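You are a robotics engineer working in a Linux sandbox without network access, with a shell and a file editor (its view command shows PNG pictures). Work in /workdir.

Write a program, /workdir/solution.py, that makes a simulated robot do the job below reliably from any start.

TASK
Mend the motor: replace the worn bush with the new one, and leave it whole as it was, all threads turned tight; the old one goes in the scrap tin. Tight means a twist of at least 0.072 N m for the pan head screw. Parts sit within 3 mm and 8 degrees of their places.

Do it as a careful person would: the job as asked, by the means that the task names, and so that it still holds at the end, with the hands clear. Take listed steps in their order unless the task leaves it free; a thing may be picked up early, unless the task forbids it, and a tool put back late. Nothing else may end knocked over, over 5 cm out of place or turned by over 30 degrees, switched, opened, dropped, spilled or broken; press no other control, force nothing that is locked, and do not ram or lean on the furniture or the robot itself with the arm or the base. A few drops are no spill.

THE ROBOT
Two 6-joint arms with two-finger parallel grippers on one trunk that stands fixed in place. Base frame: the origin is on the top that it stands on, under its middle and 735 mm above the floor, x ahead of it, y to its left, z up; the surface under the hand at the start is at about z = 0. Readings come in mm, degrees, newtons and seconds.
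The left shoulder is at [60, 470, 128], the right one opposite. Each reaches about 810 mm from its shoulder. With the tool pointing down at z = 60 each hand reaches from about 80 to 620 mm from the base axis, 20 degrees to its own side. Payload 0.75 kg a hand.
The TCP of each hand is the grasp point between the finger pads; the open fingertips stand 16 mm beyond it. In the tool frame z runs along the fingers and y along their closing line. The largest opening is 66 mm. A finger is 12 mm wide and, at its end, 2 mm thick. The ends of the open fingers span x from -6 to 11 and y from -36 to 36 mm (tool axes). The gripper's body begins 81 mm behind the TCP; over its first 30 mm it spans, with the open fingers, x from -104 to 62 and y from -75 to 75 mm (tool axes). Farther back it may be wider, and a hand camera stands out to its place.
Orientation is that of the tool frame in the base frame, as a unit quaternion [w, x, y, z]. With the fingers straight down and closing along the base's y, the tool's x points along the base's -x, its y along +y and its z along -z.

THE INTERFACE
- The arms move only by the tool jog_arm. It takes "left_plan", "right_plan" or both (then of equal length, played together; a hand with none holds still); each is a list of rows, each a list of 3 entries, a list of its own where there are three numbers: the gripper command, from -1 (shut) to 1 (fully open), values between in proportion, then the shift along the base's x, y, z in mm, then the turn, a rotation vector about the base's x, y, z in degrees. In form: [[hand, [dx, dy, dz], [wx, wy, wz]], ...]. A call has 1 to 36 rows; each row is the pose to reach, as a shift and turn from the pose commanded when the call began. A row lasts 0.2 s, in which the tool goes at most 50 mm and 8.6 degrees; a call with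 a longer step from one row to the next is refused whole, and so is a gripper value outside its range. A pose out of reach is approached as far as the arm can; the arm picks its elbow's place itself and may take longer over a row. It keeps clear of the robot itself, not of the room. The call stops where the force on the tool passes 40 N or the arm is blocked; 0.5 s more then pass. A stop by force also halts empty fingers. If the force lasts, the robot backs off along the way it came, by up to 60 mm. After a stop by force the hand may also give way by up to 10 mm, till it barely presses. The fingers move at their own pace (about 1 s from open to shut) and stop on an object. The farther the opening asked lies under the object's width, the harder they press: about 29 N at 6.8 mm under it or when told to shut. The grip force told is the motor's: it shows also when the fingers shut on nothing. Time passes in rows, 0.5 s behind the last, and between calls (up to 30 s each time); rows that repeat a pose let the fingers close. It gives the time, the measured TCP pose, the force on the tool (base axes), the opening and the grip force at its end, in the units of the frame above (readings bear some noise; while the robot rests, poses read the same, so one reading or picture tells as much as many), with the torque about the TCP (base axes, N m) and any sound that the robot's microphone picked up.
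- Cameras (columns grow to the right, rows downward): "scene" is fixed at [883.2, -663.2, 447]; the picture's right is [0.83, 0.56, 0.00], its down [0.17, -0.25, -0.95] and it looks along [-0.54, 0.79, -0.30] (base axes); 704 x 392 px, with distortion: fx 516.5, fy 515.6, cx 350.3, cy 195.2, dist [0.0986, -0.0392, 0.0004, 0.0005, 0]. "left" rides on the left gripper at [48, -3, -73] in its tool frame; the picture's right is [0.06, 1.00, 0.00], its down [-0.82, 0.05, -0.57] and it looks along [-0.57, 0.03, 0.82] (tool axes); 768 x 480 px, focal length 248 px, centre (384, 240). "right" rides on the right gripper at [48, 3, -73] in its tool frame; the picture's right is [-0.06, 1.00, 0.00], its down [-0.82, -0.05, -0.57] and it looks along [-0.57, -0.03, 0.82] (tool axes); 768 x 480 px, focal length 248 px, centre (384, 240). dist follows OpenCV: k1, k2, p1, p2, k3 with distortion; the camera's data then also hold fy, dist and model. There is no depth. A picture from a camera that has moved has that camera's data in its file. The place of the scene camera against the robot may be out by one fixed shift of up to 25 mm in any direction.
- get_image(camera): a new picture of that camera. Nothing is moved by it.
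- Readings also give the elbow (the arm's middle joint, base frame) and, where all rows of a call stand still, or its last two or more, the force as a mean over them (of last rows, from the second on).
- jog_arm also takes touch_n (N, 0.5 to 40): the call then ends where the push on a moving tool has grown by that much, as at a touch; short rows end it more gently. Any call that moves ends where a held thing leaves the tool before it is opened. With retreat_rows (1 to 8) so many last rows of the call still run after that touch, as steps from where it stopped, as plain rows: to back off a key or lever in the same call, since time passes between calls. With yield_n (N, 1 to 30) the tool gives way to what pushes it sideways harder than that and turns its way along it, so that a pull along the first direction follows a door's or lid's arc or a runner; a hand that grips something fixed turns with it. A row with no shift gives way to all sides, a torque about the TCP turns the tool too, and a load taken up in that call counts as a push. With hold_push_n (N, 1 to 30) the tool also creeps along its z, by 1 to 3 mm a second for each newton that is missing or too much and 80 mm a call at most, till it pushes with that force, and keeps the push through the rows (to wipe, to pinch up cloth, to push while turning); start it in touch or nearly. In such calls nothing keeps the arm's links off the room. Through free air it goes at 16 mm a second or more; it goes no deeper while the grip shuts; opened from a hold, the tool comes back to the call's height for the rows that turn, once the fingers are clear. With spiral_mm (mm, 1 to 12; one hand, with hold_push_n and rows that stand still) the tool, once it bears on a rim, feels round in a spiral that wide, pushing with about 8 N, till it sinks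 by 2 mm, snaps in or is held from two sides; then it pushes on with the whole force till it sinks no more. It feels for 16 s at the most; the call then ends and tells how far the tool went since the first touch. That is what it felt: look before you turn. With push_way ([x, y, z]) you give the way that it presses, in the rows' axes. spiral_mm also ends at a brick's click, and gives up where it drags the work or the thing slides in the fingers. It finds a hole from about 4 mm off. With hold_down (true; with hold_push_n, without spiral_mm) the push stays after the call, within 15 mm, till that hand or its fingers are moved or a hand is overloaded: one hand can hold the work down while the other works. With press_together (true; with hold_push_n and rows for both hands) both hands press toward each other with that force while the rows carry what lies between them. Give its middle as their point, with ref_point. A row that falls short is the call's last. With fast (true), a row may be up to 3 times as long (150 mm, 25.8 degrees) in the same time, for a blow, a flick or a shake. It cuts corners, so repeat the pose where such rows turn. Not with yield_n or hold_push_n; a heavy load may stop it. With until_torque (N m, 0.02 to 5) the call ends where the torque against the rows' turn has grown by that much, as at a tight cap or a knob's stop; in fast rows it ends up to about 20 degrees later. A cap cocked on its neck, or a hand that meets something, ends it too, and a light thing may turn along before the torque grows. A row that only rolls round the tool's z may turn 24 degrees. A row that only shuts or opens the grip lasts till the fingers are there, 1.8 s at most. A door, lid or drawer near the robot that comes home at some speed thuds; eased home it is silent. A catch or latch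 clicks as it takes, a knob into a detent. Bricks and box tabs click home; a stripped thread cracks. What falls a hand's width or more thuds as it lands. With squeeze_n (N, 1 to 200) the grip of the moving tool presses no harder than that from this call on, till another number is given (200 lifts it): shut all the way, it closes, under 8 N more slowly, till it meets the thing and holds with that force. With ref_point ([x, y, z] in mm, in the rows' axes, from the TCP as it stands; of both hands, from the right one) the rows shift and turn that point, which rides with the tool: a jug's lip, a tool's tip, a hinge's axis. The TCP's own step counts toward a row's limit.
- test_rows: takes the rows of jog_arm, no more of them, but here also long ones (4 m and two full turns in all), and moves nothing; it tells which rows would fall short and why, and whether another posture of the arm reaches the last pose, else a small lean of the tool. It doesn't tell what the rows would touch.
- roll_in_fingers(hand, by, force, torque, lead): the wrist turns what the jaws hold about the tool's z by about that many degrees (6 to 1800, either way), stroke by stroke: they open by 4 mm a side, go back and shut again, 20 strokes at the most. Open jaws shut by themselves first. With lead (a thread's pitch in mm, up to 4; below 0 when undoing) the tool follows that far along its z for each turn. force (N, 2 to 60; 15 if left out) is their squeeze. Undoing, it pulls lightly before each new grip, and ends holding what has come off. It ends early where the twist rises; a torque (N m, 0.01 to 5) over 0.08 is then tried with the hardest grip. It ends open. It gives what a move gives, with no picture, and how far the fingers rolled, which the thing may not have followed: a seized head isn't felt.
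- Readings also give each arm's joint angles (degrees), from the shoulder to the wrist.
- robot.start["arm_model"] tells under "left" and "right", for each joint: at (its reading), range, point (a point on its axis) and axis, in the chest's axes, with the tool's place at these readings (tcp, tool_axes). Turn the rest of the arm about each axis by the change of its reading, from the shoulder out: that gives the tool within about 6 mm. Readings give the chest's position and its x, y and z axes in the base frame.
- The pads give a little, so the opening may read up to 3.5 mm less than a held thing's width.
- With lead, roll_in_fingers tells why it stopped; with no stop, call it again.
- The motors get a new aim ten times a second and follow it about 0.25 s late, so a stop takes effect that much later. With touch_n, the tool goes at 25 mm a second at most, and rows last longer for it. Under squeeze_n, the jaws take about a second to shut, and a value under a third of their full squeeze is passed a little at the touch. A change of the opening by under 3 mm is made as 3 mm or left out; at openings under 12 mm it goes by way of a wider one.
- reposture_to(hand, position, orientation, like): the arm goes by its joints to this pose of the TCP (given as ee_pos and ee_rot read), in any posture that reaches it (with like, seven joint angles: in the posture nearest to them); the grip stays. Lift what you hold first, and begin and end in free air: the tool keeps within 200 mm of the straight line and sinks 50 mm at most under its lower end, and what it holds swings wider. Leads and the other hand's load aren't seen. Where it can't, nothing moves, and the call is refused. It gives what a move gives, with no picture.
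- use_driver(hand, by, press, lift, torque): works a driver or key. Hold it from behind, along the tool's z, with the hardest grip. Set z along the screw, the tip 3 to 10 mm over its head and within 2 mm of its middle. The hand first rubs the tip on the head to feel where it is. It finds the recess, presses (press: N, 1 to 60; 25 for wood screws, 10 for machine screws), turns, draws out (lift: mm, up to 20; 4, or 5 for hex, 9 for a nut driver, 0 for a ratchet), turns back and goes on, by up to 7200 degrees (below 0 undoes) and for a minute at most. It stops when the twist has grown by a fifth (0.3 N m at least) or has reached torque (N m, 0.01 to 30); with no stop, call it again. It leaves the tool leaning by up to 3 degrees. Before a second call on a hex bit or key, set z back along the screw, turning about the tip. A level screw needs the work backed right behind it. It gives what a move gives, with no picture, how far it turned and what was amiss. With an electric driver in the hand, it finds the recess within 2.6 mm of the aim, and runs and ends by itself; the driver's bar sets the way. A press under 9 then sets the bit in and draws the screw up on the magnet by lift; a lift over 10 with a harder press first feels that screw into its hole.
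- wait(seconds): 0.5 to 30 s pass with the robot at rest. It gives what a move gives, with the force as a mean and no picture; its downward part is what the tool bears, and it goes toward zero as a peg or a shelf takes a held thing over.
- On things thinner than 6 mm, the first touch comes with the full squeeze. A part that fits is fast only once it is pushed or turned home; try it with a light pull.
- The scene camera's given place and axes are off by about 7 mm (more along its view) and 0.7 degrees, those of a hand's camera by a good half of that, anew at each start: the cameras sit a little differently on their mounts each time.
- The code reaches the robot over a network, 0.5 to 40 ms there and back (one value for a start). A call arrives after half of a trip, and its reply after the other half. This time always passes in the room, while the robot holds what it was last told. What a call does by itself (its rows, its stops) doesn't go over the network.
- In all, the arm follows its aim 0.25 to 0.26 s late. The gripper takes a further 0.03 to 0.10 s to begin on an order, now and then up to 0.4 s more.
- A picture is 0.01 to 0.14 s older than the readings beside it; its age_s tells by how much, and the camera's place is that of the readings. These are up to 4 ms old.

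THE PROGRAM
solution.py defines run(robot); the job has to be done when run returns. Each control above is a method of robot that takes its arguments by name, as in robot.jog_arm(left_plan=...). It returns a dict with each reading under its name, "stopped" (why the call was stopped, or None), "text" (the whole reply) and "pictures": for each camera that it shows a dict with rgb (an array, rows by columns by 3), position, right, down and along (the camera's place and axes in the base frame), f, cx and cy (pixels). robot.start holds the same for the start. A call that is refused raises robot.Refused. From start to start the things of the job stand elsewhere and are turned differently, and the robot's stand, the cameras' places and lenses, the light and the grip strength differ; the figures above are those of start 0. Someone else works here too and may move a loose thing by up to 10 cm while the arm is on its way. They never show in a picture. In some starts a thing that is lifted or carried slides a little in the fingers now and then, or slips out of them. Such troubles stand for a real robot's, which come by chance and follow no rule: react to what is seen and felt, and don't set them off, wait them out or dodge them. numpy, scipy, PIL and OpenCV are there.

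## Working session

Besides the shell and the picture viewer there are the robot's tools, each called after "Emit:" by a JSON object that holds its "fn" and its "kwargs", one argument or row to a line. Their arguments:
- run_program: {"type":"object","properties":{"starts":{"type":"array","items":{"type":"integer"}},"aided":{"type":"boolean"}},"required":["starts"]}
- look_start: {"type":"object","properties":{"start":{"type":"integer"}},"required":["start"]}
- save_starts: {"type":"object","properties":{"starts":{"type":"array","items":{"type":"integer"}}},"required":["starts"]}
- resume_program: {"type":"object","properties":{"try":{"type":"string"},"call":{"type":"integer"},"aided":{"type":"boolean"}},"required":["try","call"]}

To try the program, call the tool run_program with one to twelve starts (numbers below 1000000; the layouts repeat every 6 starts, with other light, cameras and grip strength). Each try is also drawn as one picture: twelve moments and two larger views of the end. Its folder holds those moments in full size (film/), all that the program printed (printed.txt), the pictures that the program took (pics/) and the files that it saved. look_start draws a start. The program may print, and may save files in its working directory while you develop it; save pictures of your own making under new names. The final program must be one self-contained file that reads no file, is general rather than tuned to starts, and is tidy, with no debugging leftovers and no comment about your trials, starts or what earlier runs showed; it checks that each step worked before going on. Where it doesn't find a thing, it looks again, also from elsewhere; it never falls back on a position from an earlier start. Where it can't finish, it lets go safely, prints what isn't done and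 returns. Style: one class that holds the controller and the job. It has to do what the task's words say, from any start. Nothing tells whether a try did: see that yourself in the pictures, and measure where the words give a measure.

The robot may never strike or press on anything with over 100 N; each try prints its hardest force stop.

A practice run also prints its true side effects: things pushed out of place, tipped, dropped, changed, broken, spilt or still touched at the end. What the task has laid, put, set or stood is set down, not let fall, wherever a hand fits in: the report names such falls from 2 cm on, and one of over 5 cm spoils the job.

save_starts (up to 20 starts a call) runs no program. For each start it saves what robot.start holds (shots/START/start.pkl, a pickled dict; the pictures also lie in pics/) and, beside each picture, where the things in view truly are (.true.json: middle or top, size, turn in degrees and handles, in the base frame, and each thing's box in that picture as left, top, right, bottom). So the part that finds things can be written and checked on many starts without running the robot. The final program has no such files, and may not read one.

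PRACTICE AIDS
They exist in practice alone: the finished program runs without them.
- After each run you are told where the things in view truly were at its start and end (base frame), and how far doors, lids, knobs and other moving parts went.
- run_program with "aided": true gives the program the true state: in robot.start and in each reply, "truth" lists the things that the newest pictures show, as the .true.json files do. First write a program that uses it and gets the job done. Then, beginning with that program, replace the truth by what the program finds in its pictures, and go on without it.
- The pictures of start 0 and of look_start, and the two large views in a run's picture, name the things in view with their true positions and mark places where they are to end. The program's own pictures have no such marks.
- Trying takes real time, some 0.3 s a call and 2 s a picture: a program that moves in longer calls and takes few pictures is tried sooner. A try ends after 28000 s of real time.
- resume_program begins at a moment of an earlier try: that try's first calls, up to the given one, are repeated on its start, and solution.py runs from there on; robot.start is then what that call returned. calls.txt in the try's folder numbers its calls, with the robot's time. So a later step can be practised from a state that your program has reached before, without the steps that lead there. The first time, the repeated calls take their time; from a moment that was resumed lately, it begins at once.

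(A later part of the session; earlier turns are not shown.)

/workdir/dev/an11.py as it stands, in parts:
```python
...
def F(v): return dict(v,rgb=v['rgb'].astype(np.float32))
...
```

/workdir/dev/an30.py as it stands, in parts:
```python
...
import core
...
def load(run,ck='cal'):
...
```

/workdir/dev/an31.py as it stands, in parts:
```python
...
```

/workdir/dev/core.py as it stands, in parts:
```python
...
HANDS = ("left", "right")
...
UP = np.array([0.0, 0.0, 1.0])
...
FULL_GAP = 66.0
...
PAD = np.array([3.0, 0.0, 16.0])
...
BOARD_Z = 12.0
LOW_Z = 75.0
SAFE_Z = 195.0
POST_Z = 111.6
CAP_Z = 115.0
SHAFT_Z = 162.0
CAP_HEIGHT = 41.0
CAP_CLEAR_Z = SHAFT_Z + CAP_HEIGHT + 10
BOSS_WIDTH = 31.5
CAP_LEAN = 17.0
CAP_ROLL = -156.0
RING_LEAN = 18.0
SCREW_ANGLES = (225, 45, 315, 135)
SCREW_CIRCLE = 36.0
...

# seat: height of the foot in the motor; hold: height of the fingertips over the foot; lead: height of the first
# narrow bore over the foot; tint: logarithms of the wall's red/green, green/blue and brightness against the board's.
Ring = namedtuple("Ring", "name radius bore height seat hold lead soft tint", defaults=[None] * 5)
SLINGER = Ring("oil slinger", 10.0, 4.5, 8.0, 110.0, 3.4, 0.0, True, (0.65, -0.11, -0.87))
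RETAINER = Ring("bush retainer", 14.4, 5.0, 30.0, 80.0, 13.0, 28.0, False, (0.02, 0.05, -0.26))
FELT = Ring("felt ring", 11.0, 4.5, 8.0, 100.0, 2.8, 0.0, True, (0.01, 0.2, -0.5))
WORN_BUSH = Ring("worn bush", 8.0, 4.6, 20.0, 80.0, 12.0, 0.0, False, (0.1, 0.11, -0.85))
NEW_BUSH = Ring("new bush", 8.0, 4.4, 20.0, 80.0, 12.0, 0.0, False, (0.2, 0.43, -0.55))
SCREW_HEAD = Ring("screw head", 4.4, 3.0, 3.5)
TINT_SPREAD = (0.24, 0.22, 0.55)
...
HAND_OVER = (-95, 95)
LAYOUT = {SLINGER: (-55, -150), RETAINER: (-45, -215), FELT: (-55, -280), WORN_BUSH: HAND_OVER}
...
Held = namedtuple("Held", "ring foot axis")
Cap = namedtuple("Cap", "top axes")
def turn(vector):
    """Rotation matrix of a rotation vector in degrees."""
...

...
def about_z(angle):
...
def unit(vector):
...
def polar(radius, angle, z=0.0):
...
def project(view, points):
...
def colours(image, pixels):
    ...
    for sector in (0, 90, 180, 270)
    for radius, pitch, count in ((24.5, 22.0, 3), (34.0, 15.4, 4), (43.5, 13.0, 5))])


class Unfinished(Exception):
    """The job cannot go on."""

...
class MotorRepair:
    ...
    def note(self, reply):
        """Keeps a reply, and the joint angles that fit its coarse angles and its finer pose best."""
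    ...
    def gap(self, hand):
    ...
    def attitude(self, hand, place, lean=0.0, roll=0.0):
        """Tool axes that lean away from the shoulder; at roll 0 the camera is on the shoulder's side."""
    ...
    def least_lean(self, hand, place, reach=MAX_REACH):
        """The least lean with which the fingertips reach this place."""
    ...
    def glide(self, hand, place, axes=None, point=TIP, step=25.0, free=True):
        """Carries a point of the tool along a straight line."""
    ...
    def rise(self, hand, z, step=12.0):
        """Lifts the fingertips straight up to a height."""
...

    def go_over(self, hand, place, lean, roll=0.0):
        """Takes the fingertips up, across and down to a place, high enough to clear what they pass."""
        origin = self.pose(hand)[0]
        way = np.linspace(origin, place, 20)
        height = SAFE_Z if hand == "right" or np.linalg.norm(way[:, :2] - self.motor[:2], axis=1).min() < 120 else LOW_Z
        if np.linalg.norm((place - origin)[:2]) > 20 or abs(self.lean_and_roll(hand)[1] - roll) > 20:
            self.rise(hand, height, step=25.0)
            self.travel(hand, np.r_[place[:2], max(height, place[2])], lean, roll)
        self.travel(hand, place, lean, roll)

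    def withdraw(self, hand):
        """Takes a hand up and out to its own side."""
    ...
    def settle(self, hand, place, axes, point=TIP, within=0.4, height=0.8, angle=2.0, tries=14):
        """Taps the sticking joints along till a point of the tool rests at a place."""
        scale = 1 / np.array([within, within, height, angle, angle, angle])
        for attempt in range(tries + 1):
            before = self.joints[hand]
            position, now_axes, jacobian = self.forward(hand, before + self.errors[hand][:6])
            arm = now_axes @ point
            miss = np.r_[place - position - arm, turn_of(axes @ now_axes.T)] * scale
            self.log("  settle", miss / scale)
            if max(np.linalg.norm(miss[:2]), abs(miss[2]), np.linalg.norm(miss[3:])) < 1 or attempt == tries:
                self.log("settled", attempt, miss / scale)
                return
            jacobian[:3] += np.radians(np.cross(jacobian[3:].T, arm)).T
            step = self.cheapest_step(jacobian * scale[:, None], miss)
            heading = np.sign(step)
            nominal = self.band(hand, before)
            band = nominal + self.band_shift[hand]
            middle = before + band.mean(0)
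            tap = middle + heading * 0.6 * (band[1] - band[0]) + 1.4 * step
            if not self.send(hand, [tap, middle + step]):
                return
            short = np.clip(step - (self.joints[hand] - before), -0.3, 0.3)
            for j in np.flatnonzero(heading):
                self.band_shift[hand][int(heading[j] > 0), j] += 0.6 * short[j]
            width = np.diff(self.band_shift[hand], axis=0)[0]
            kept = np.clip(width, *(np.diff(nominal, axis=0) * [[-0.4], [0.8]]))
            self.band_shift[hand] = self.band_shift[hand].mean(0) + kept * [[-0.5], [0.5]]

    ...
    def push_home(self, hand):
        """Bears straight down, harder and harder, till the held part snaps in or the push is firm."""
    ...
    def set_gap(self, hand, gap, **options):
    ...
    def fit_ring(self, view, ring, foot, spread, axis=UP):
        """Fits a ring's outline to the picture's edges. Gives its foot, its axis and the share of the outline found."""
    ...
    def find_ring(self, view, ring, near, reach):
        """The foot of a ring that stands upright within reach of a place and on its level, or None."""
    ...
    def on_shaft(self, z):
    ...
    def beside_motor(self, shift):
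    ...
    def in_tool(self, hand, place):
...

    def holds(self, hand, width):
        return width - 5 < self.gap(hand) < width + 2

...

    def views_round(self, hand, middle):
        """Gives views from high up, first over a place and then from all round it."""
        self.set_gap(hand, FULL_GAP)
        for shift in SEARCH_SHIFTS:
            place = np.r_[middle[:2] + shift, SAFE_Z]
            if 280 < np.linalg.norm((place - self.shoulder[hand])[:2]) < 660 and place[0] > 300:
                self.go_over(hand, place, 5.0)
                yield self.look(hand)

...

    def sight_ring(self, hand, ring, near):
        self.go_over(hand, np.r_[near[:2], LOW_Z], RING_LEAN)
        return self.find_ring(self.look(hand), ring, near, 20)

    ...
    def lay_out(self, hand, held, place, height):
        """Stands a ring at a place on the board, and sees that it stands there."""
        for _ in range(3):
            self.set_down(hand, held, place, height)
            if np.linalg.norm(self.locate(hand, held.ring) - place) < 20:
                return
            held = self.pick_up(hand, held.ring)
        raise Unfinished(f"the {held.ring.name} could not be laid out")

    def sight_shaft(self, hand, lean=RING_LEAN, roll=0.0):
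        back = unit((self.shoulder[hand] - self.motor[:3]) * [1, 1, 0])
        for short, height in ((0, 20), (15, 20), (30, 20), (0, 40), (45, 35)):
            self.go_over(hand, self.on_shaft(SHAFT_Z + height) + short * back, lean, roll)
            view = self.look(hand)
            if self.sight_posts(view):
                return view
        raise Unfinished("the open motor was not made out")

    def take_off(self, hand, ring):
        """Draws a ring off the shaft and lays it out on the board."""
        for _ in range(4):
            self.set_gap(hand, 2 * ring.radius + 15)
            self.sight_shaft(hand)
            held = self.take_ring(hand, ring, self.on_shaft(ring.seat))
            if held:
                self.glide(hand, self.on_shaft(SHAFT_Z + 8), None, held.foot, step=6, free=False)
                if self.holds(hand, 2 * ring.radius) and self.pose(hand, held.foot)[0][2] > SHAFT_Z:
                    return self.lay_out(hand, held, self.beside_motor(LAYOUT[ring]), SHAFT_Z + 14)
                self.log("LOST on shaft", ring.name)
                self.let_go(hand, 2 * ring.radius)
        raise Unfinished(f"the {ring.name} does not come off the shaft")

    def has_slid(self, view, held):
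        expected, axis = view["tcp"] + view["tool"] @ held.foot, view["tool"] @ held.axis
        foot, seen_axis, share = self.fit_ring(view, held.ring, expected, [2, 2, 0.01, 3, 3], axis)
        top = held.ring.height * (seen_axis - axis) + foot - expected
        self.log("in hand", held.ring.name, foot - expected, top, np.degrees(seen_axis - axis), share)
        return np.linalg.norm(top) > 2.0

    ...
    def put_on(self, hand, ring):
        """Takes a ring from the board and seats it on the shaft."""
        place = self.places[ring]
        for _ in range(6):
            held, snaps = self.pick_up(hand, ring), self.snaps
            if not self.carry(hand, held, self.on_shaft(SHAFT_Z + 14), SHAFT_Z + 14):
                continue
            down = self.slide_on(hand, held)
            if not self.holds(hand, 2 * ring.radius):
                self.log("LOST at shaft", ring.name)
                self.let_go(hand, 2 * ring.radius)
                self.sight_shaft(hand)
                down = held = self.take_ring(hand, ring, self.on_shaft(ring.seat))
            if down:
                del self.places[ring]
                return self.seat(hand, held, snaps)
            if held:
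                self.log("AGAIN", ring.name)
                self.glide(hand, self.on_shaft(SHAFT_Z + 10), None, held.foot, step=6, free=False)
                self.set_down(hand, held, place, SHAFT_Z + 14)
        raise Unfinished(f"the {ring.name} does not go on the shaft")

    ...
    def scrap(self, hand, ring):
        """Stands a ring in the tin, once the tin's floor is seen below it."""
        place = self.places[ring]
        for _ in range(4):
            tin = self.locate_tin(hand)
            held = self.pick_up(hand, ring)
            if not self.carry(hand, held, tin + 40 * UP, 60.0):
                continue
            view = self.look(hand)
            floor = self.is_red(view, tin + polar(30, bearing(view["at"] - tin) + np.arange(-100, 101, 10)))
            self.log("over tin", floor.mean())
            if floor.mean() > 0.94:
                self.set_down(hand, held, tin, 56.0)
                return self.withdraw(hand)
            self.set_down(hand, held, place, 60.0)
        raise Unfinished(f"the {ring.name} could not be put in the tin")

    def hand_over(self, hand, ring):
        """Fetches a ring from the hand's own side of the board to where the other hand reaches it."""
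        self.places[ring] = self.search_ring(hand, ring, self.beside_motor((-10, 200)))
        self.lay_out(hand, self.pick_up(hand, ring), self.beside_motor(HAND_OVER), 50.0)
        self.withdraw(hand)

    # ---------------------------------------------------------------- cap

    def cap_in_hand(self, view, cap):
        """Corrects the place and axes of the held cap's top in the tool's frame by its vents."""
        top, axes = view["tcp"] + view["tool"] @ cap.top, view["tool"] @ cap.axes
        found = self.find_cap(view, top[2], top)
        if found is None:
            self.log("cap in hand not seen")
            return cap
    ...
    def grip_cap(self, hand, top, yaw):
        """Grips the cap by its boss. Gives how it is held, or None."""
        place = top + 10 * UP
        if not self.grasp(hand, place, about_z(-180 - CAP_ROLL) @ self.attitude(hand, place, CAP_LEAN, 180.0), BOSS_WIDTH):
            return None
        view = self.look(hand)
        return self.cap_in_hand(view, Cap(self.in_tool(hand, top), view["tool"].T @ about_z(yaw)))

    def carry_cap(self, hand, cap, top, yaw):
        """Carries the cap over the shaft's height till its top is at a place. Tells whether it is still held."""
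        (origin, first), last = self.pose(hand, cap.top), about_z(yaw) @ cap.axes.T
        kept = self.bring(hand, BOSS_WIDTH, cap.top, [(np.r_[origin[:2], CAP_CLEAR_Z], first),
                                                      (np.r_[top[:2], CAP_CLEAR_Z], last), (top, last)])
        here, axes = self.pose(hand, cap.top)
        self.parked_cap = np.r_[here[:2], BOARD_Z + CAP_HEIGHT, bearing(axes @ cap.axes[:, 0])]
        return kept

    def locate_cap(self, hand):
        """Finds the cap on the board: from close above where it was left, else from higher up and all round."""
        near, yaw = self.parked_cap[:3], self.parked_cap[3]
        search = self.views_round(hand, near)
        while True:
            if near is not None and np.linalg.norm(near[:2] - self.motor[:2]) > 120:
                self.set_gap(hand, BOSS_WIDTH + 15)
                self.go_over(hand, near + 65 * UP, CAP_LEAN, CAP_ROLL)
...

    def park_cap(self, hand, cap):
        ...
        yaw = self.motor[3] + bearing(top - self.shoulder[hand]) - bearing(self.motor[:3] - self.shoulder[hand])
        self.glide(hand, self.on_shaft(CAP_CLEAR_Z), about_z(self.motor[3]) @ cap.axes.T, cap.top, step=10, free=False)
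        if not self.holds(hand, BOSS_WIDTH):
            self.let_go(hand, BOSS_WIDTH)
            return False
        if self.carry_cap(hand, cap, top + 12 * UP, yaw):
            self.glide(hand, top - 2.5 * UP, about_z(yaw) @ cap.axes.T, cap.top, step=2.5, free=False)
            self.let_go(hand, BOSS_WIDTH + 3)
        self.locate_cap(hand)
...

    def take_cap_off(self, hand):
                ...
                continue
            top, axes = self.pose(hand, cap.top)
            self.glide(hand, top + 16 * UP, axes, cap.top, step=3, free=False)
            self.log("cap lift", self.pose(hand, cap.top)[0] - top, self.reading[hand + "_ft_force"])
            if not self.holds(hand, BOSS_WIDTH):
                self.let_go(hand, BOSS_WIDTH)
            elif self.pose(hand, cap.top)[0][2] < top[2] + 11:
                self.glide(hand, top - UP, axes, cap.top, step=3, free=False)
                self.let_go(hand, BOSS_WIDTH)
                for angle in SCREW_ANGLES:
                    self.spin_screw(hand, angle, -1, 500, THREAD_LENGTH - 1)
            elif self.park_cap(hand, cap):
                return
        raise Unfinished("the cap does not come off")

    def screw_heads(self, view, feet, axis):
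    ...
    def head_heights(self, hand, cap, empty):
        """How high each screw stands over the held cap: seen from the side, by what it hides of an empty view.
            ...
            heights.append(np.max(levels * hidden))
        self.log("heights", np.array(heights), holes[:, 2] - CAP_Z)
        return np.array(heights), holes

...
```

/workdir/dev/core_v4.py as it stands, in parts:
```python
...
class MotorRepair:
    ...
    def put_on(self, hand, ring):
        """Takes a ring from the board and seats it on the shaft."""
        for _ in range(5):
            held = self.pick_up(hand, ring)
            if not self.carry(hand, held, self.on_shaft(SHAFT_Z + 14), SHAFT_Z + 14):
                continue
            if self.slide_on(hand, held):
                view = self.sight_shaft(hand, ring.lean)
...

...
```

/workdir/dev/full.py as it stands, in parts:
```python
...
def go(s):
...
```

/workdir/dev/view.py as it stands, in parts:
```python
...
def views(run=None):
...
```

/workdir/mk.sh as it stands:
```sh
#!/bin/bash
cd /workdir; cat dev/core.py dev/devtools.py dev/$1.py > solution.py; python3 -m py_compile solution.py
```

View /tmp/a.png

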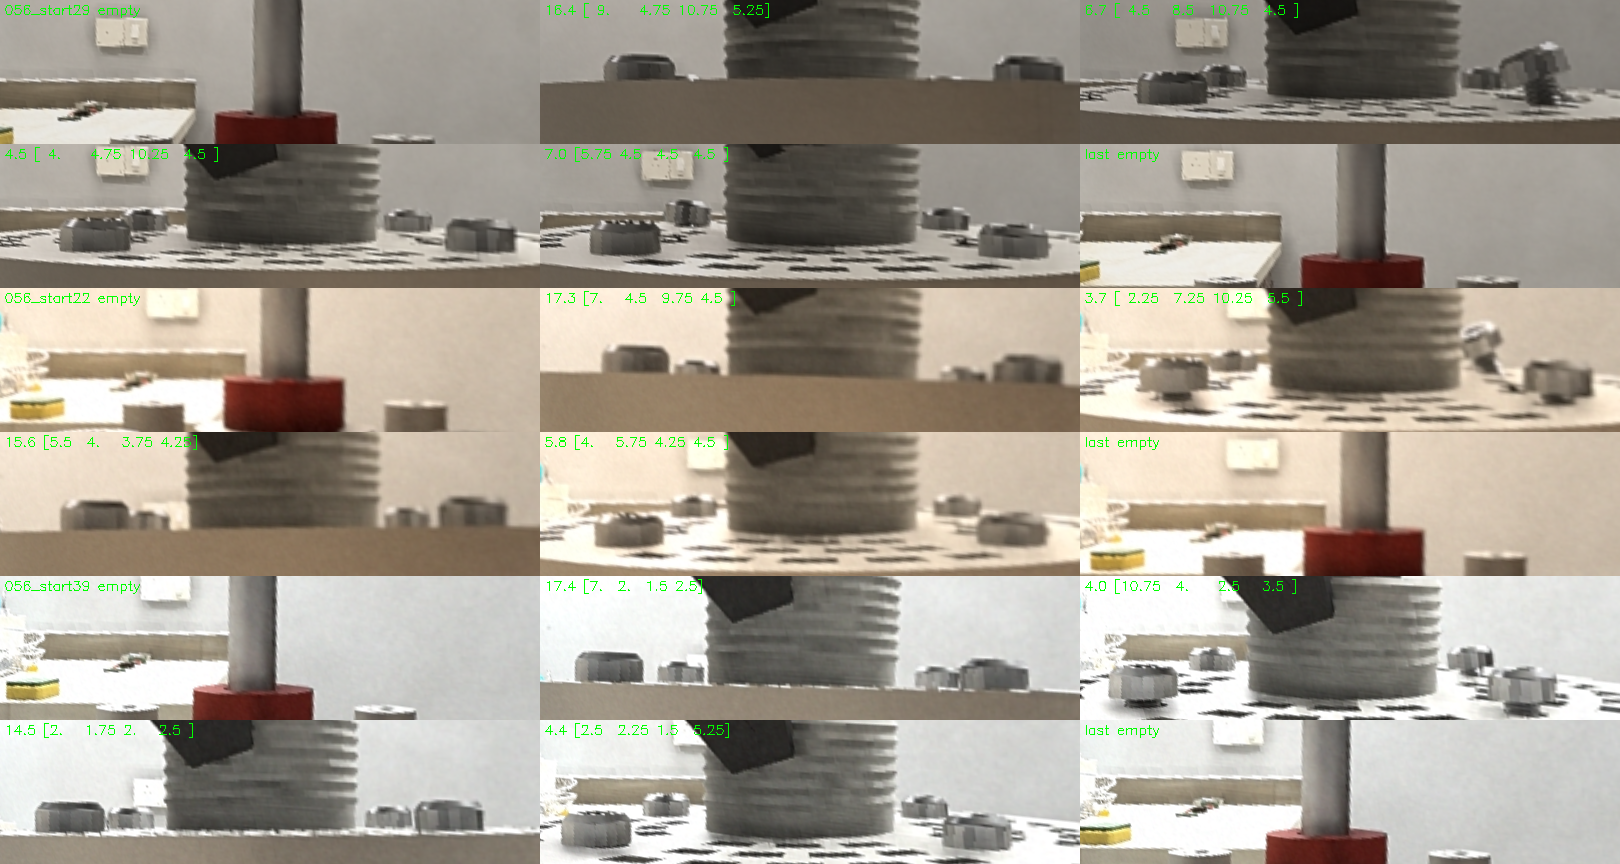

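View /tmp/b.png

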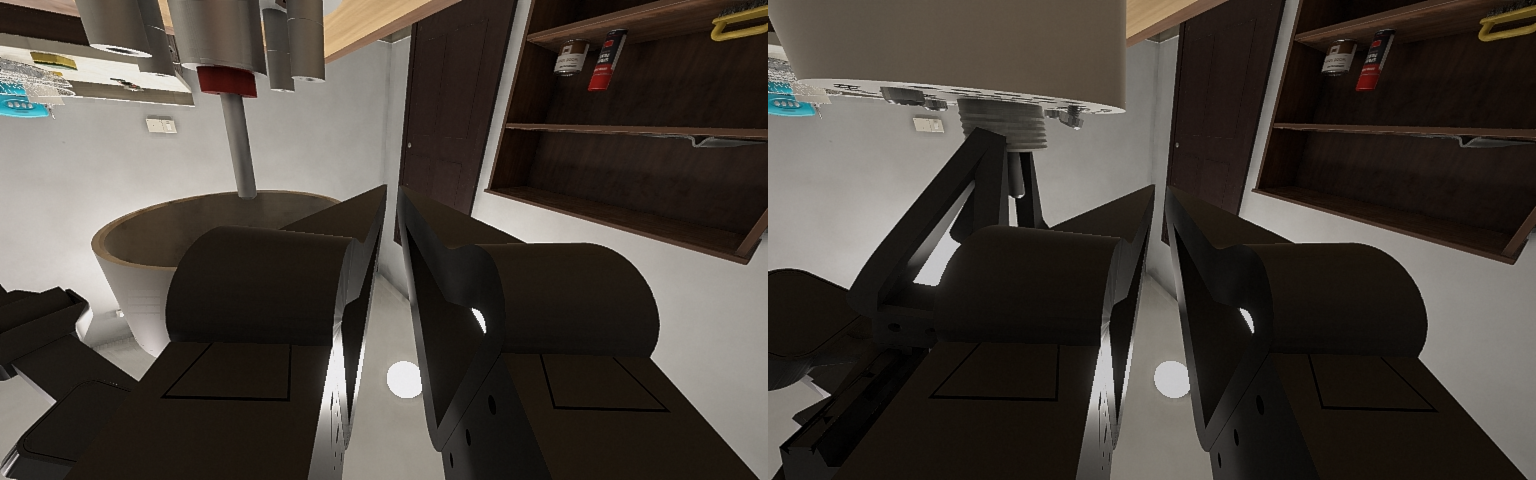

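```bash
cd /workdir
python3 - <<'EOF'
import re
p='dev/core.py'; s=open(p).read()
old=s[s.index('        top, axes = self.pose(hand, cap.top)\n        holes = top + polar(SCREW_CIRCLE, SCREW_ANGLES) @ (axes @ cap.axes).T'):s.index('        self.log("heights"')]
new='''        top, axes = self.pose(hand, cap.top)
        holes = top + polar(SCREW_CIRCLE, SCREW_ANGLES) @ (axes @ cap.axes).T
        across, levels = unit(np.cross(UP, top - view["at"])), np.arange(0, 11, 0.25)

        def hidden(middle, half_width):
            cut = middle + np.arange(-half_width, half_width + 0.1, 0.25)[:, None] * across + levels[:, None, None] * UP
            seen, behind = colours(now, project(view, cut)), project(empty, cut - view["at"] + empty["at"])
            change = np.maximum(seen - colours(brightest, behind), colours(darkest, behind) - seen).max(2)
            return (change > 0.12).astype(np.float32)

        boss = np.where(np.abs(np.arange(-19, 19.1, 0.25)) < 16.5, 1.0, -1.0)
        aside = np.correlate(hidden(top, 25)[levels > 7].mean(0) - 0.5, boss).argmax() / 4 - 6
        heights = [np.max(levels * (cv2.blur(hidden(hole + aside * across, 3.5), (9, 3)).max(1) > 0.6)) for hole in holes]
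'''
s=s.replace(old,new).replace('self.log("heights", np.array(heights), holes[:, 2] - CAP_Z)','self.log("heights", np.array(heights), holes[:, 2] - CAP_Z, aside)')
open(p,'w').write(s)
EOF
cat > dev/an32.py <<'EOF'
import sys,glob,re; sys.path.insert(0,'/workdir/dev')
from an11 import *
class H(Off):
    def look(s,h): return s.cur
    def pose(s,h,p): return s.cur['cap'],s.cur['capaxes']
    def log(s,*a): s.last=a
h=H()
for d in sorted(sum([glob.glob(f'runs/{r}_start*') for r in sys.argv[1:]],[])):
    run=d[5:]
    try: A=views(run)
    except Exception as e: continue
    V=[v for v in A if 'heights' in v]
    TR=[l for l in open(d+'/log.txt') if '] TRUE' in l]
    for v,t in zip(V,TR):
        if v['cap'][2]-115>11: continue
        h.cur=F(v); new=h.head_heights('right',Cap(0,np.eye(3)),F(A[v['empty']]))[0]
        cap,hs=eval(t.split('TRUE')[1]); 
        print(run[4:],'old',np.array(v['heights']),'new',new,'aside',h.last[-1],'true',[None if x is None else (int(x[0]-cap[0][0][2]-6),x[1]) for x in hs] if cap else None)
EOF
python3 dev/an32.py 056 052 050 | sed 's/  */ /g'
```

```text
start33 old [2.5 4. 2. 4.25] new [2.75 4. 2. 4. ] aside 0.25 true [(0, 0), (0, 0), (0, 0), (0, 0)]
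start39 old [5.25 9. 4.5 5.5 ] new [5.25 9. 4.5 5.5 ] aside 1.25 true [(2, 1), (4, 20), (1, 1), (1, 1)]
start39 old [8. 7.75 8.75 9.5 ] new [8. 7.75 8.75 9.5 ] aside 0.0 true [(5, 27), (3, 35), (5, 9), (5, 21)]
start39 old [5. 7. 5.25 6. ] new [4.75 6.5 5.25 6. ] aside 2.0 true [(2, 2), (1, 0), (1, 0), (1, 0)]
start39 old [5.5 7.25 4.75 5.75] new [5.5 6.25 4.75 5.75] aside 1.25 true [(2, 2), (-1, 2), (0, 1), (1, 2)]
start39 old [4.5 8. 5. 7. ] new [4.5 8. 5. 6.5] aside 0.5 true [(1, 1), (1, 0), (1, 0), (1, 0)]
start39 old [8.5 8.25 7.75 9. ] new [8.5 8.25 7.75 9. ] aside 0.25 true [(4, 14), (4, 12), (4, 11), (4, 15)]
start39 old [6. 6.75 4.5 6.75] new [6. 6.75 4.5 6.75] aside 0.75 true [(2, 2), (-1, 0), (0, 2), (0, 2)]
start39 old [6. 7.75 4.75 7.75] new [6. 7.5 4.75 7.75] aside 1.5 true [(3, 3), (-1, 0), (1, 3), (1, 3)]
start39 old [5. 7.75 4.5 8.25] new [5. 7.5 4.5 8. ] aside 1.25 true [(3, 3), (-1, 3), (1, 2), (1, 3)]
start39 old [5.25 7.5 4.5 6.75] new [5.25 7.25 4.5 6.75] aside 0.75 true [(2, 2), (1, 0), (1, 1), (1, 1)]
start39 old [5.25 6.5 4.5 6. ] new [5.25 6.5 4.5 6.75] aside 1.0 true [(2, 2), (-1, 2), (0, 2), (1, 2)]
start39 old [5. 6.75 4.25 6. ] new [5. 6.5 4.25 6.25] aside 1.25 true [(2, 2), (-1, 2), (0, 2), (0, 2)]
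start39 old [5.25 5.75 4. 5.5 ] new [5.25 5.75 4. 5.5 ] aside 1.25 true [(2, 2), (0, 2), (1, 2), (1, 2)]
start41 old [3.25 3.75 2.25 3.25] new [3. 3.75 2.25 3.25] aside 0.5 true [(1, 1), (0, 1), (0, 1), (1, 1)]
start3 old [4.5 4. 3.5 4.75] new [4.5 4. 3.5 4.75] aside -0.25 true [(2, 2), (0, 0), (1, 2), (1, 2)]
start1 old [5.5 5.5 5.25 5.75] new [5.5 5.5 5.25 5.75] aside 0.75 true [(1, 1), (0, 1), (0, 1), (1, 1)]
start12 old [2.25 3.75 2.5 3.25] new [2.25 3.75 2.5 3.25] aside -0.75 true [(1, 0), (1, 0), (1, 0), (1, 0)]
start18 old [8.5 9. 9.25 9. ] new [8.5 9. 9.25 9.25] aside 0.75 true [(4, 19), (4, 20), (4, 22), (5, 21)]
start18 old [5.5 5. 5. 5.25] new [5.5 5. 5. 5.25] aside 0.5 true [(0, 1), (0, 0), (0, 1), (1, 0)]
start22 old [ 2.25 7.25 10.25 5.5 ] new [ 2.5 7.25 10.25 5.25] aside 2.25 true [(2, 0), (2, 0), (7, 26), (2, 0)]
start22 old [4. 5.75 4.25 4.5 ] new [4.5 4.25 4. 4.75] aside 1.5 true [(2, 2), (0, 2), (2, 2), (0, 2)]
start29 old [ 4.5 8.5 10.75 4.5 ] new [4.5 8.5 4.75 4.5 ] aside 2.0 true [(1, 1), (4, 20), (1, 1), (1, 1)]
start29 old [ 4. 4.75 10.25 4.5 ] new [4. 4.75 4.25 5.25] aside 1.75 true [(1, 0), (1, 0), (1, 0), (1, 0)]
start29 old [ 4.75 4.5 10.75 5. ] new [4.75 4.5 4.5 5. ] aside 2.0 true [(1, 1), (0, 1), (0, 1), (1, 1)]
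start29 old [ 4.5 4.5 10.75 4.75] new [4.5 4.5 4.25 4.75] aside 1.75 true [(1, 2), (0, 2), (0, 2), (1, 2)]
start29 old [ 4.5 4.5 10.75 5. ] new [4.5 4.5 4.25 5.75] aside 2.0 true [(2, 2), (0, 0), (0, 2), (1, 2)]
start29 old [ 7.75 7.25 10.75 8.5 ] new [8. 7.25 4.25 8.5 ] aside 2.0 true [(4, 12), (2, 33), (0, 1), (4, 11)]
start29 old [5.75 4.5 4.5 4.5 ] new [5.75 4.5 4.5 4.5 ] aside 1.75 true [(2, 8), (-1, 1), (1, 1), (0, 1)]
start35 old [4.25 4.25 4. 4.5 ] new [4.25 4. 4. 4.5 ] aside 0.25 true [(1, 2), (-1, 1), (0, 1), (0, 1)]
start39 old [10.75 4. 2.5 3.5 ] new [1.75 4. 2.75 3.5 ] aside -1.5 true [(2, 0), (2, 0), (3, 6), (2, 0)]
start39 old [2.5 2.25 1.5 5.25] new [2.75 2.5 1.5 3.25] aside -2.0 true [(1, 0), (1, 0), (1, 0), (1, 0)]
start4 old [3.5 4. 3.25 3.75] new [3.5 3.25 3.25 3.75] aside 2.0 true [(1, 1), (-1, 1), (0, 1), (0, 1)]
```

```bash
cd /workdir && python3 - <<'EOF'
p='dev/core.py'; s=open(p).read()
def rep(a,b,n=1):
    global s
    assert s.count(a)==n,(a,s.count(a)); s=s.replace(a,b)
rep('''# seat: height of the foot in the motor; hold: height of the fingertips over the foot; lead: height of the first
# narrow bore over the foot; tint: logarithms of the wall's red/green, green/blue and brightness against the board's.
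Ring = namedtuple("Ring", "name radius bore height seat hold lead soft tint", defaults=[None] * 5)
SLINGER = Ring("oil slinger", 10.0, 4.5, 8.0, 110.0, 3.4, 0.0, True, (0.65, -0.11, -0.87))
RETAINER = Ring("bush retainer", 14.4, 5.0, 30.0, 80.0, 13.0, 28.0, False, (0.02, 0.05, -0.26))
FELT = Ring("felt ring", 11.0, 4.5, 8.0, 100.0, 2.8, 0.0, True, (0.01, 0.2, -0.5))
WORN_BUSH = Ring("worn bush", 8.0, 4.6, 20.0, 80.0, 12.0, 0.0, False, (0.1, 0.11, -0.85))
NEW_BUSH = Ring("new bush", 8.0, 4.4, 20.0, 80.0, 12.0, 0.0, False, (0.2, 0.43, -0.55))
''','''# hold: height of the fingertips over the foot; opening: the gap at which they pass it, and pass between the posts;
# seat: height of the foot in the motor; lead: height of the first narrow bore over the foot;
# tint: logarithms of the wall's red/green, green/blue and brightness against the board's.
Ring = namedtuple("Ring", "name radius bore height hold opening soft seat lead tint", defaults=[None] * 6)
SLINGER = Ring("oil slinger", 10.0, 4.5, 8.0, 3.4, 35.0, True, 110.0, 0.0, (0.65, -0.11, -0.87))
RETAINER = Ring("bush retainer", 14.4, 5.0, 30.0, 15.0, 38.0, False, 80.0, 28.0, (0.02, 0.05, -0.26))
FELT = Ring("felt ring", 11.0, 4.5, 8.0, 2.8, 36.0, True, 100.0, 0.0, (0.01, 0.2, -0.5))
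WORN_BUSH = Ring("worn bush", 8.0, 4.6, 20.0, 12.0, 31.0, False, 80.0, 0.0, (0.1, 0.11, -0.85))
NEW_BUSH = Ring("new bush", 8.0, 4.4, 20.0, 12.0, 31.0, False, 80.0, 0.0, (0.2, 0.43, -0.55))
BOSS = Ring("cap's boss", 15.75, 12.5, 18.0, 10.0, 47.0)
''')
rep('BOSS_WIDTH = 31.5\n','')
rep('CAP_CLEAR_Z = SHAFT_Z + CAP_HEIGHT + 10\n','CLEAR_Z = SHAFT_Z + 14\nCAP_CLEAR_Z = SHAFT_Z + CAP_HEIGHT + 10\n')
rep('''    for radius, pitch, count in ((24.5, 22.0, 3), (34.0, 15.4, 4), (43.5, 13.0, 5))])
''','''    for radius, pitch, count in ((24.5, 22.0, 3), (34.0, 15.4, 4), (43.5, 13.0, 5))])
# Points on the open motor, from the foot of its axis: the shaft, the posts, the body and its box.
MOTOR_OUTLINE = np.concatenate([polar(0, 0, [130, SHAFT_Z]), polar(45, np.arange(45, 360, 90), POST_Z),
                                polar(48, np.arange(0, 360, 20), 75), polar(80, [165, 180, 195], 60)])
''')
# settle
rep('''        scale = 1 / np.array([within, within, height, angle, angle, angle])
''','''        scale, known = 1 / np.array([within, within, height, angle, angle, angle]), self.band_shift[hand].copy()
''')
rep('''            if max(np.linalg.norm(miss[:2]), abs(miss[2]), np.linalg.norm(miss[3:])) < 1 or attempt == tries:
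                self.log("settled", attempt, miss / scale)
                return
''','''            if max(np.linalg.norm(miss[:2]), abs(miss[2]), np.linalg.norm(miss[3:])) < 1:
                self.log("settled", attempt, miss / scale)
                return
            if attempt == tries:
                self.log("UNSETTLED", attempt, miss / scale)
                self.band_shift[hand] = known
                return
''')
# go_over
rep('''    def go_over(self, hand, place, lean, roll=0.0):
        """Takes the fingertips up, across and down to a place, high enough to clear what they pass."""
        origin = self.pose(hand)[0]
        way = np.linspace(origin, place, 20)
        height = SAFE_Z if hand == "right" or np.linalg.norm(way[:, :2] - self.motor[:2], axis=1).min() < 120 else LOW_Z
        if np.linalg.norm((place - origin)[:2]) > 20 or''','''    def must_keep_high(self, hand, place):
        """Whether the way to a place leads past the motor or over the parts that are laid out."""
        way = np.linspace(self.pose(hand)[0], place, 20)
        return hand == "right" or np.linalg.norm(way[:, :2] - self.motor[:2], axis=1).min() < 115

    def go_over(self, hand, place, lean, roll=0.0):
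        """Takes the fingertips up, across and down to a place, high enough to clear what they pass."""
        height = SAFE_Z if self.must_keep_high(hand, place) else LOW_Z
        if np.linalg.norm((place - self.pose(hand)[0])[:2]) > 20 or''')
a=s.index('    def holds(self, hand, width):'); b=s.index('    def views_round(')
s=s[:a]+'''    def holds(self, hand, ring):
        return -5 < self.gap(hand) - 2 * ring.radius < 2

    def grasp(self, hand, ring, foot, axes):
        """Lowers the open fingers round an upright ring and shuts them. Lets go again if they miss it."""
        above, place = foot + (ring.height + 5) * UP, foot + (ring.hold + 0.5) * UP
        self.set_gap(hand, ring.opening)
        self.glide(hand, above, axes, PAD, step=12)
        self.settle(hand, above, axes, PAD, within=2.0, height=4.0)
        self.glide(hand, place, axes, PAD, step=4, free=False)
        self.settle(hand, place, axes, PAD, within=1.0, height=0.9, tries=8)
        self.set_gap(hand, 0, squeeze_n=3 if ring.soft else 200)
        if self.holds(hand, ring):
            return True
        self.log("GRASP MISSED", ring.name, self.gap(hand))
        self.let_go(hand, ring)
        return False

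    def let_go(self, hand, ring):
        self.set_gap(hand, ring.opening, squeeze_n=200)
        self.rise(hand, self.pose(hand)[0][2] + 30)

    def bring(self, hand, ring, point, way):
        """Carries a point of a held thing through poses. Tells whether the thing is still in the fingers."""
        for place, axes in way:
            try:
                if np.linalg.norm(place - self.pose(hand, point)[0]) > 5:
                    self.glide(hand, place, axes, point, step=18)
                    self.log("brought", ring.name, self.pose(hand, point)[0] - place)
            except Stopped:
                self.note(self.robot.wait(seconds=1.5))
                if self.holds(hand, ring):
                    raise
            if not self.holds(hand, ring):
                self.log("LOST", ring.name, self.pose(hand)[0])
                self.set_gap(hand, ring.opening, squeeze_n=200)
                return False
        return True

    def draw_off(self, hand, ring, point, axes, clear):
        """Lifts a point of a held thing up the shaft, past a height. If the thing sticks, takes it back down.
        Tells whether it is off and still held; if not, the hand has let go."""
        seat = self.pose(hand, point)[0]
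        for extra in (10, 20):
            self.glide(hand, self.on_shaft(clear + extra), axes, point, step=6, free=False)
            self.log("drawn", ring.name, self.pose(hand, point)[0] - self.on_shaft(clear), self.gap(hand))
            if not self.holds(hand, ring):
                break
            if self.pose(hand, point)[0][2] > clear:
                return True
        else:
            self.glide(hand, seat, axes, point, step=6, free=False)
        self.log("LOST on shaft", ring.name)
        self.let_go(hand, ring)
        return False

'''+s[b:]
a=s.index('    def sight_ring('); b=s.index('    def sight_shaft(')
s=s[:a]+'''    def lean_for(self, hand, foot):
        """The least lean with which a hand reaches a ring on the board and keeps clear of the motor, or None.
        Across the motor, where the arm comes near the leaflet, it goes only to the place for handing over."""
        across = (self.motor[1] - foot[1]) * np.sign(self.shoulder[hand][1])
        if across > 40 and np.linalg.norm(foot - self.beside_motor(HAND_OVER)) > 20:
            return None
        for lean in RING_LEAN + np.arange(0, 19, 6):
            x, y, z = ((self.on_shaft(0) + MOTOR_OUTLINE - foot) @ self.attitude(hand, foot, lean)).T
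            fingers = (z < 0) & (np.abs(x - 3) < 25) & (np.abs(y) < 46)
            body = (z < -97) & (x > -110) & (x < 70) & (np.abs(y) < 82)
            if lean >= self.least_lean(hand, foot, 560) and not np.any(fingers | body):
                return lean
        return None

    def sight_ring(self, hand, ring, near):
        self.go_over(hand, np.r_[near[:2], LOW_Z], self.lean_for(hand, near))
        return self.find_ring(self.look(hand), ring, near, 20)

    def search_ring(self, hand, ring, middle):
        for view in self.views_round(hand, middle):
            foot = self.find_ring(view, ring, np.r_[view["tcp"][:2], BOARD_Z], 150)
            if foot is not None and self.lean_for(hand, foot):
                foot = self.sight_ring(hand, ring, foot)
            if foot is not None:
                return foot
        raise Unfinished(f"the {ring.name} was not found standing on the board")

    def locate(self, hand, ring):
        """Finds a ring on the board: from close above where it was left, else from higher up and all round."""
        self.set_gap(hand, FULL_GAP)
        near = self.places[ring]
        foot = self.sight_ring(hand, ring, near) if self.lean_for(hand, near) else None
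        self.places[ring] = self.search_ring(hand, ring, near) if foot is None else foot
        return self.places[ring]

    def take_ring(self, hand, ring, foot, lean=RING_LEAN):
        """Grips a standing ring. Gives how it is held, or None."""
        if not self.grasp(hand, ring, foot, self.attitude(hand, foot, lean)):
            return None
        view = self.look(hand)
        guess = foot - view["tool"][:, 1] * self.in_tool(hand, foot)[1]
        seen, _, share = self.fit_ring(view, ring, guess, [2, 2, 0.01, 0.01, 0.01])
        self.log("took", ring.name, self.in_tool(hand, guess), self.in_tool(hand, seen), share, self.gap(hand), self.reading[hand + "_gripper_force"])
        return Held(ring, self.in_tool(hand, seen if share > 0.5 else guess) * [1, 0, 1], view["tool"].T @ UP)

    def pick_up(self, hand, ring):
        """Takes a ring from the board. If it stands where this hand has no room, the other hands it over."""
        other = HANDS[hand == "left"]
        for _ in range(5):
            foot = self.locate(hand, ring)
            lean = self.lean_for(hand, foot)
            if lean:
                held = self.take_ring(hand, ring, foot, lean)
                if held:
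                    return held
            elif self.lean_for(other, foot):
                self.withdraw(hand)
                self.hand_over(other, ring)
            else:
                raise Unfinished(f"neither hand has room to take the {ring.name}")
        raise Unfinished(f"the {ring.name} could not be gripped")

    def upright(self, hand, axis, place):
        """The tool's axes over a place that put a held thing's axis upright."""
        axes = self.attitude(hand, place)
        normal = np.cross(axes @ axis, UP)
        return turn(unit(normal + 1e-12) * np.degrees(np.arcsin(np.linalg.norm(normal)))) @ axes

    def carry(self, hand, held, place):
        """Carries a ring up, across and down till its foot is at a place. Tells whether it is still held."""
        height = CLEAR_Z if self.must_keep_high(hand, place) else BOARD_Z + 46
        way = (np.r_[self.pose(hand, held.foot)[0][:2], height], np.r_[place[:2], height], place)
        kept = self.bring(hand, held.ring, held.foot, [(each, self.upright(hand, held.axis, each)) for each in way])
        self.places[held.ring] = np.r_[self.pose(hand, held.foot)[0][:2], BOARD_Z]
        return kept

    def set_down(self, hand, held, place):
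        """Stands a ring at a place, unless it leaves the fingers on the way."""
        if self.carry(hand, held, place + 12 * UP):
            self.glide(hand, place - 2.5 * UP, self.upright(hand, held.axis, place), held.foot, step=3, free=False)
            self.log("set down", held.ring.name, self.pose(hand, held.foot)[0] - place, self.reading[hand + "_ft_force"])
            self.let_go(hand, held.ring)

    def lay_out(self, hand, held, place):
        """Stands a ring at a place on the board, and sees that it stands there."""
        for _ in range(3):
            self.set_down(hand, held, place)
            if np.linalg.norm(self.locate(hand, held.ring) - place) < 15:
                return
            held = self.pick_up(hand, held.ring)
        raise Unfinished(f"the {held.ring.name} could not be laid out")

    def hand_over(self, hand, ring):
        """Moves a ring from the hand's own side of the board to where the other hand reaches it."""
        if ring not in self.places:
            self.places[ring] = self.search_ring(hand, ring, self.beside_motor((-10, 200)))
        self.lay_out(hand, self.pick_up(hand, ring), self.beside_motor(HAND_OVER))
        self.withdraw(hand)

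'''+s[b:]
a=s.index('    def take_off('); b=s.index('    def has_slid(')
s=s[:a]+'''    def take_off(self, hand, ring):
        """Draws a ring off the shaft and lays it out on the board."""
        for _ in range(5):
            self.set_gap(hand, ring.opening)
            self.sight_shaft(hand)
            held = self.take_ring(hand, ring, self.on_shaft(ring.seat))
            if held and self.draw_off(hand, ring, held.foot, None, SHAFT_Z + 5):
                return self.lay_out(hand, held, self.beside_motor(LAYOUT[ring]))
        raise Unfinished(f"the {ring.name} does not come off the shaft")

'''+s[b:]
rep('''        for _ in range(3):
            if held:
                if not ring.soft:
                    self.push_home(hand)
                self.let_go(hand, 2 * ring.radius)''','''        for _ in range(5):
            if held:
                if not ring.soft:
                    self.push_home(hand)
                self.let_go(hand, ring)''')
rep('if not self.carry(hand, held, self.on_shaft(SHAFT_Z + 14), SHAFT_Z + 14):','if not self.carry(hand, held, self.on_shaft(CLEAR_Z)):')
rep('''            if not self.holds(hand, 2 * ring.radius):
                self.log("LOST at shaft", ring.name)
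                self.let_go(hand, 2 * ring.radius)''','''            if not self.holds(hand, ring):
                self.log("LOST at shaft", ring.name)
                self.let_go(hand, ring)''')
rep('''                self.glide(hand, self.on_shaft(SHAFT_Z + 10), None, held.foot, step=6, free=False)
                self.set_down(hand, held, place, SHAFT_Z + 14)''','''                self.glide(hand, self.on_shaft(CLEAR_Z), None, held.foot, step=6, free=False)
                self.set_down(hand, held, place)''')
rep('self.carry(hand, held, tin + 40 * UP, 60.0)','self.carry(hand, held, tin + 40 * UP)')
rep('self.set_down(hand, held, tin, 56.0)','self.set_down(hand, held, tin)')
rep('self.set_down(hand, held, place, 60.0)','self.set_down(hand, held, place)')
a=s.index('    def hand_over(self, hand, ring):\n        """Fetches'); b=s.index('    # ---------------------------------------------------------------- cap')
s=s[:a]+s[b:]
rep('''        place = top + 10 * UP
        if not self.grasp(hand, place, about_z(-180 - CAP_ROLL) @ self.attitude(hand, place, CAP_LEAN, 180.0), BOSS_WIDTH):''','''        if not self.grasp(hand, BOSS, top, about_z(-180 - CAP_ROLL) @ self.attitude(hand, top, CAP_LEAN, 180.0)):''')
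rep('''        kept = self.bring(hand, BOSS_WIDTH, cap.top, [(np.r_[origin[:2], CAP_CLEAR_Z], first),
                                                      (np.r_[top[:2], CAP_CLEAR_Z], last), (top, last)])''','''        kept = self.bring(hand, BOSS, cap.top, [(np.r_[origin[:2], CAP_CLEAR_Z], first),
                                                (np.r_[top[:2], CAP_CLEAR_Z], last), (top, last)])''')
rep('''        self.glide(hand, self.on_shaft(CAP_CLEAR_Z), about_z(self.motor[3]) @ cap.axes.T, cap.top, step=10, free=False)
        if not self.holds(hand, BOSS_WIDTH):
            self.let_go(hand, BOSS_WIDTH)
            return False
''','''        if not self.draw_off(hand, BOSS, cap.top, about_z(self.motor[3]) @ cap.axes.T, CAP_CLEAR_Z - 6):
            return False
''')
s=s.replace('BOSS_WIDTH + 15','BOSS.opening').replace('BOSS_WIDTH + 3','BOSS').replace('BOSS_WIDTH','BOSS')
open(p,'w').write(s)
EOF
python3 -m py_compile dev/core.py; grep -n "2 \* ring.radius\|SHAFT_Z + 14\|width" dev/core.py | head -20
python3 - <<'EOF'
import sys; sys.path.insert(0,'/workdir/dev')
import os; os.chdir('/workdir')
from an30 import *
m,rec=load('056_start12')
for hand in HANDS:
    print(hand)
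    for y in range(160,-260,-20):
        print('%5d'%y,' '.join('%2s'%(int(m.lean_for(hand,np.array([x,y,12.])) or 0) or '.') for x in range(300,600,15)))
print([m.lean_for(h,m.beside_motor(HAND_OVER)+d) for h in HANDS for d in np.r_[[[0,0,0]],polar(8,[0,90,180,270,-30])]])
EOF
```

```text
31:CLEAR_Z = SHAFT_Z + 14
428:            width = np.diff(self.band_shift[hand], axis=0)[0]
429:            kept = np.clip(width, *(np.diff(nominal, axis=0) * [[-0.4], [0.8]]))
623:        for width in (3.0, 1.5, 1.0):
626:            best = (step * np.exp(-0.25 * (across / width) ** 2)).argmax(1)
814:        return -5 < self.gap(hand) - 2 * ring.radius < 2
1234:        def hidden(middle, half_width):
1235:            cut = middle + np.arange(-half_width, half_width + 0.1, 0.25)[:, None] * across + levels[:, None, None] * UP
left
  160 18 18 18 18 18 18 18 18 18 18 18 18 18 18 18 18 18 18 18 18
  140 18 18 18 18 18 18 18 18 18 18 18 18 18 18 18 18 18 18 18 24
  120 18 18 18 18 18 18 18 18 18 18 18 18 18 18 18 18 18 18 18 24
  100 18 18 18 18 18 18 18 18 18 18 18 18 18 18 18 18 18 18 24 30
   80 18 18 18 18 18 18 18 18 18 18 18 18 18 18 18 18 18 24 30 30
   60 18 18 18 18 18 18 18 18 18 18 18 18 18 18 18 24 24 30 30 36
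   40 18 18 18 18 18 18 18 18 18 24 30 18 18 18 24 24 30 30 36 36
   20 18 18 18 18 18 18 18 18 24 30 36 36 36 24 24 30  . 36 36  .
    0 18 18 18 18 18 18 24 24 30 36  .  .  .  .  .  .  .  .  .  .
  -20 18 18 18 18 24 36  . 36 36  .  .  .  .  .  .  .  .  .  .  .
  -40 18 24 30 36  .  .  .  .  .  .  .  .  .  .  .  .  .  .  .  .
  -60 18 24  .  .  .  .  .  .  .  .  .  .  .  .  .  .  .  .  .  .
  -80 18  .  .  .  .  .  .  .  .  .  .  .  .  .  .  .  .  .  .  .
 -100  .  .  .  .  .  .  .  .  .  .  .  .  .  .  .  .  .  .  .  .
 -120  .  .  .  .  .  .  .  .  .  .  .  .  .  .  .  .  .  .  .  .
 -140  .  .  .  .  .  .  .  .  .  .  .  .  .  .  .  .  .  .  .  .
 -160  .  .  .  .  .  .  .  .  .  .  .  .  .  .  .  .  .  .  .  .
 -180  .  .  .  .  .  .  .  .  .  .  .  .  .  .  .  .  .  .  .  .
 -200  .  .  .  .  .  .  .  .  .  .  .  .  .  .  .  .  .  .  .  .
 -220  .  .  .  .  .  .  .  .  .  .  .  .  .  .  .  .  .  .  .  .
 -240  .  .  .  .  .  .  .  .  .  .  .  .  .  .  .  .  .  .  .  .
right
  160  .  .  .  .  .  .  .  .  .  .  .  .  .  .  .  .  .  .  .  .
  140  .  .  .  .  .  .  .  .  .  .  .  .  .  .  .  .  .  .  .  .
  120  .  .  .  .  .  .  .  .  .  .  .  .  .  .  .  .  .  .  .  .
  100  .  .  .  .  .  .  .  .  .  .  .  .  .  .  .  .  .  .  .  .
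   80  .  .  .  .  .  .  .  .  .  .  .  .  .  .  .  .  .  .  .  .
   60  .  . 18 18  .  .  .  .  .  .  .  .  .  .  .  .  .  .  .  .
   40  .  . 18  .  .  .  .  .  .  .  .  .  .  .  .  .  .  .  .  .
   20  .  .  .  .  .  .  .  .  .  .  .  .  .  .  .  .  .  .  .  .
    0  .  .  .  .  .  .  .  .  .  .  .  .  .  .  .  .  .  .  .  .
  -20 18  .  .  .  .  .  .  .  .  .  .  .  .  .  .  .  .  .  .  .
  -40 18 18  .  .  .  .  .  .  .  .  .  .  .  .  .  .  .  .  .  .
  -60 18 18 24 36  .  .  .  .  .  .  .  .  .  .  .  .  .  .  .  .
  -80 18 18 18 18 24 36  .  . 36  .  .  .  .  .  .  .  .  .  .  .
 -100 18 18 18 18 18 18 24 24 30 36  .  .  .  .  .  .  .  .  . 30
 -120 18 18 18 18 18 18 18 18 24 30 36  .  . 18 24 36  . 18 18 24
 -140 18 18 18 18 18 18 18 18 18 24 30 18 18 18 18 18 18 18 18 24
 -160 18 18 18 18 18 18 18 18 18 18 18 18 18 18 18 18 18 18 18 18
 -180 18 18 18 18 18 18 18 18 18 18 18 18 18 18 18 18 18 18 18 18
 -200 18 18 18 18 18 18 18 18 18 18 18 18 18 18 18 18 18 18 18 18
 -220 18 18 18 18 18 18 18 18 18 18 18 18 18 18 18 18 18 18 18 18
 -240 18 18 18 18 18 18 18 18 18 18 18 18 18 18 18 18 18 18 18 18
[np.float64(18.0), np.float64(18.0), np.float64(18.0), np.float64(18.0), np.float64(18.0), np.float64(18.0), np.float64(18.0), None, np.float64(18.0), np.float64(18.0), np.float64(30.0), None]
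```

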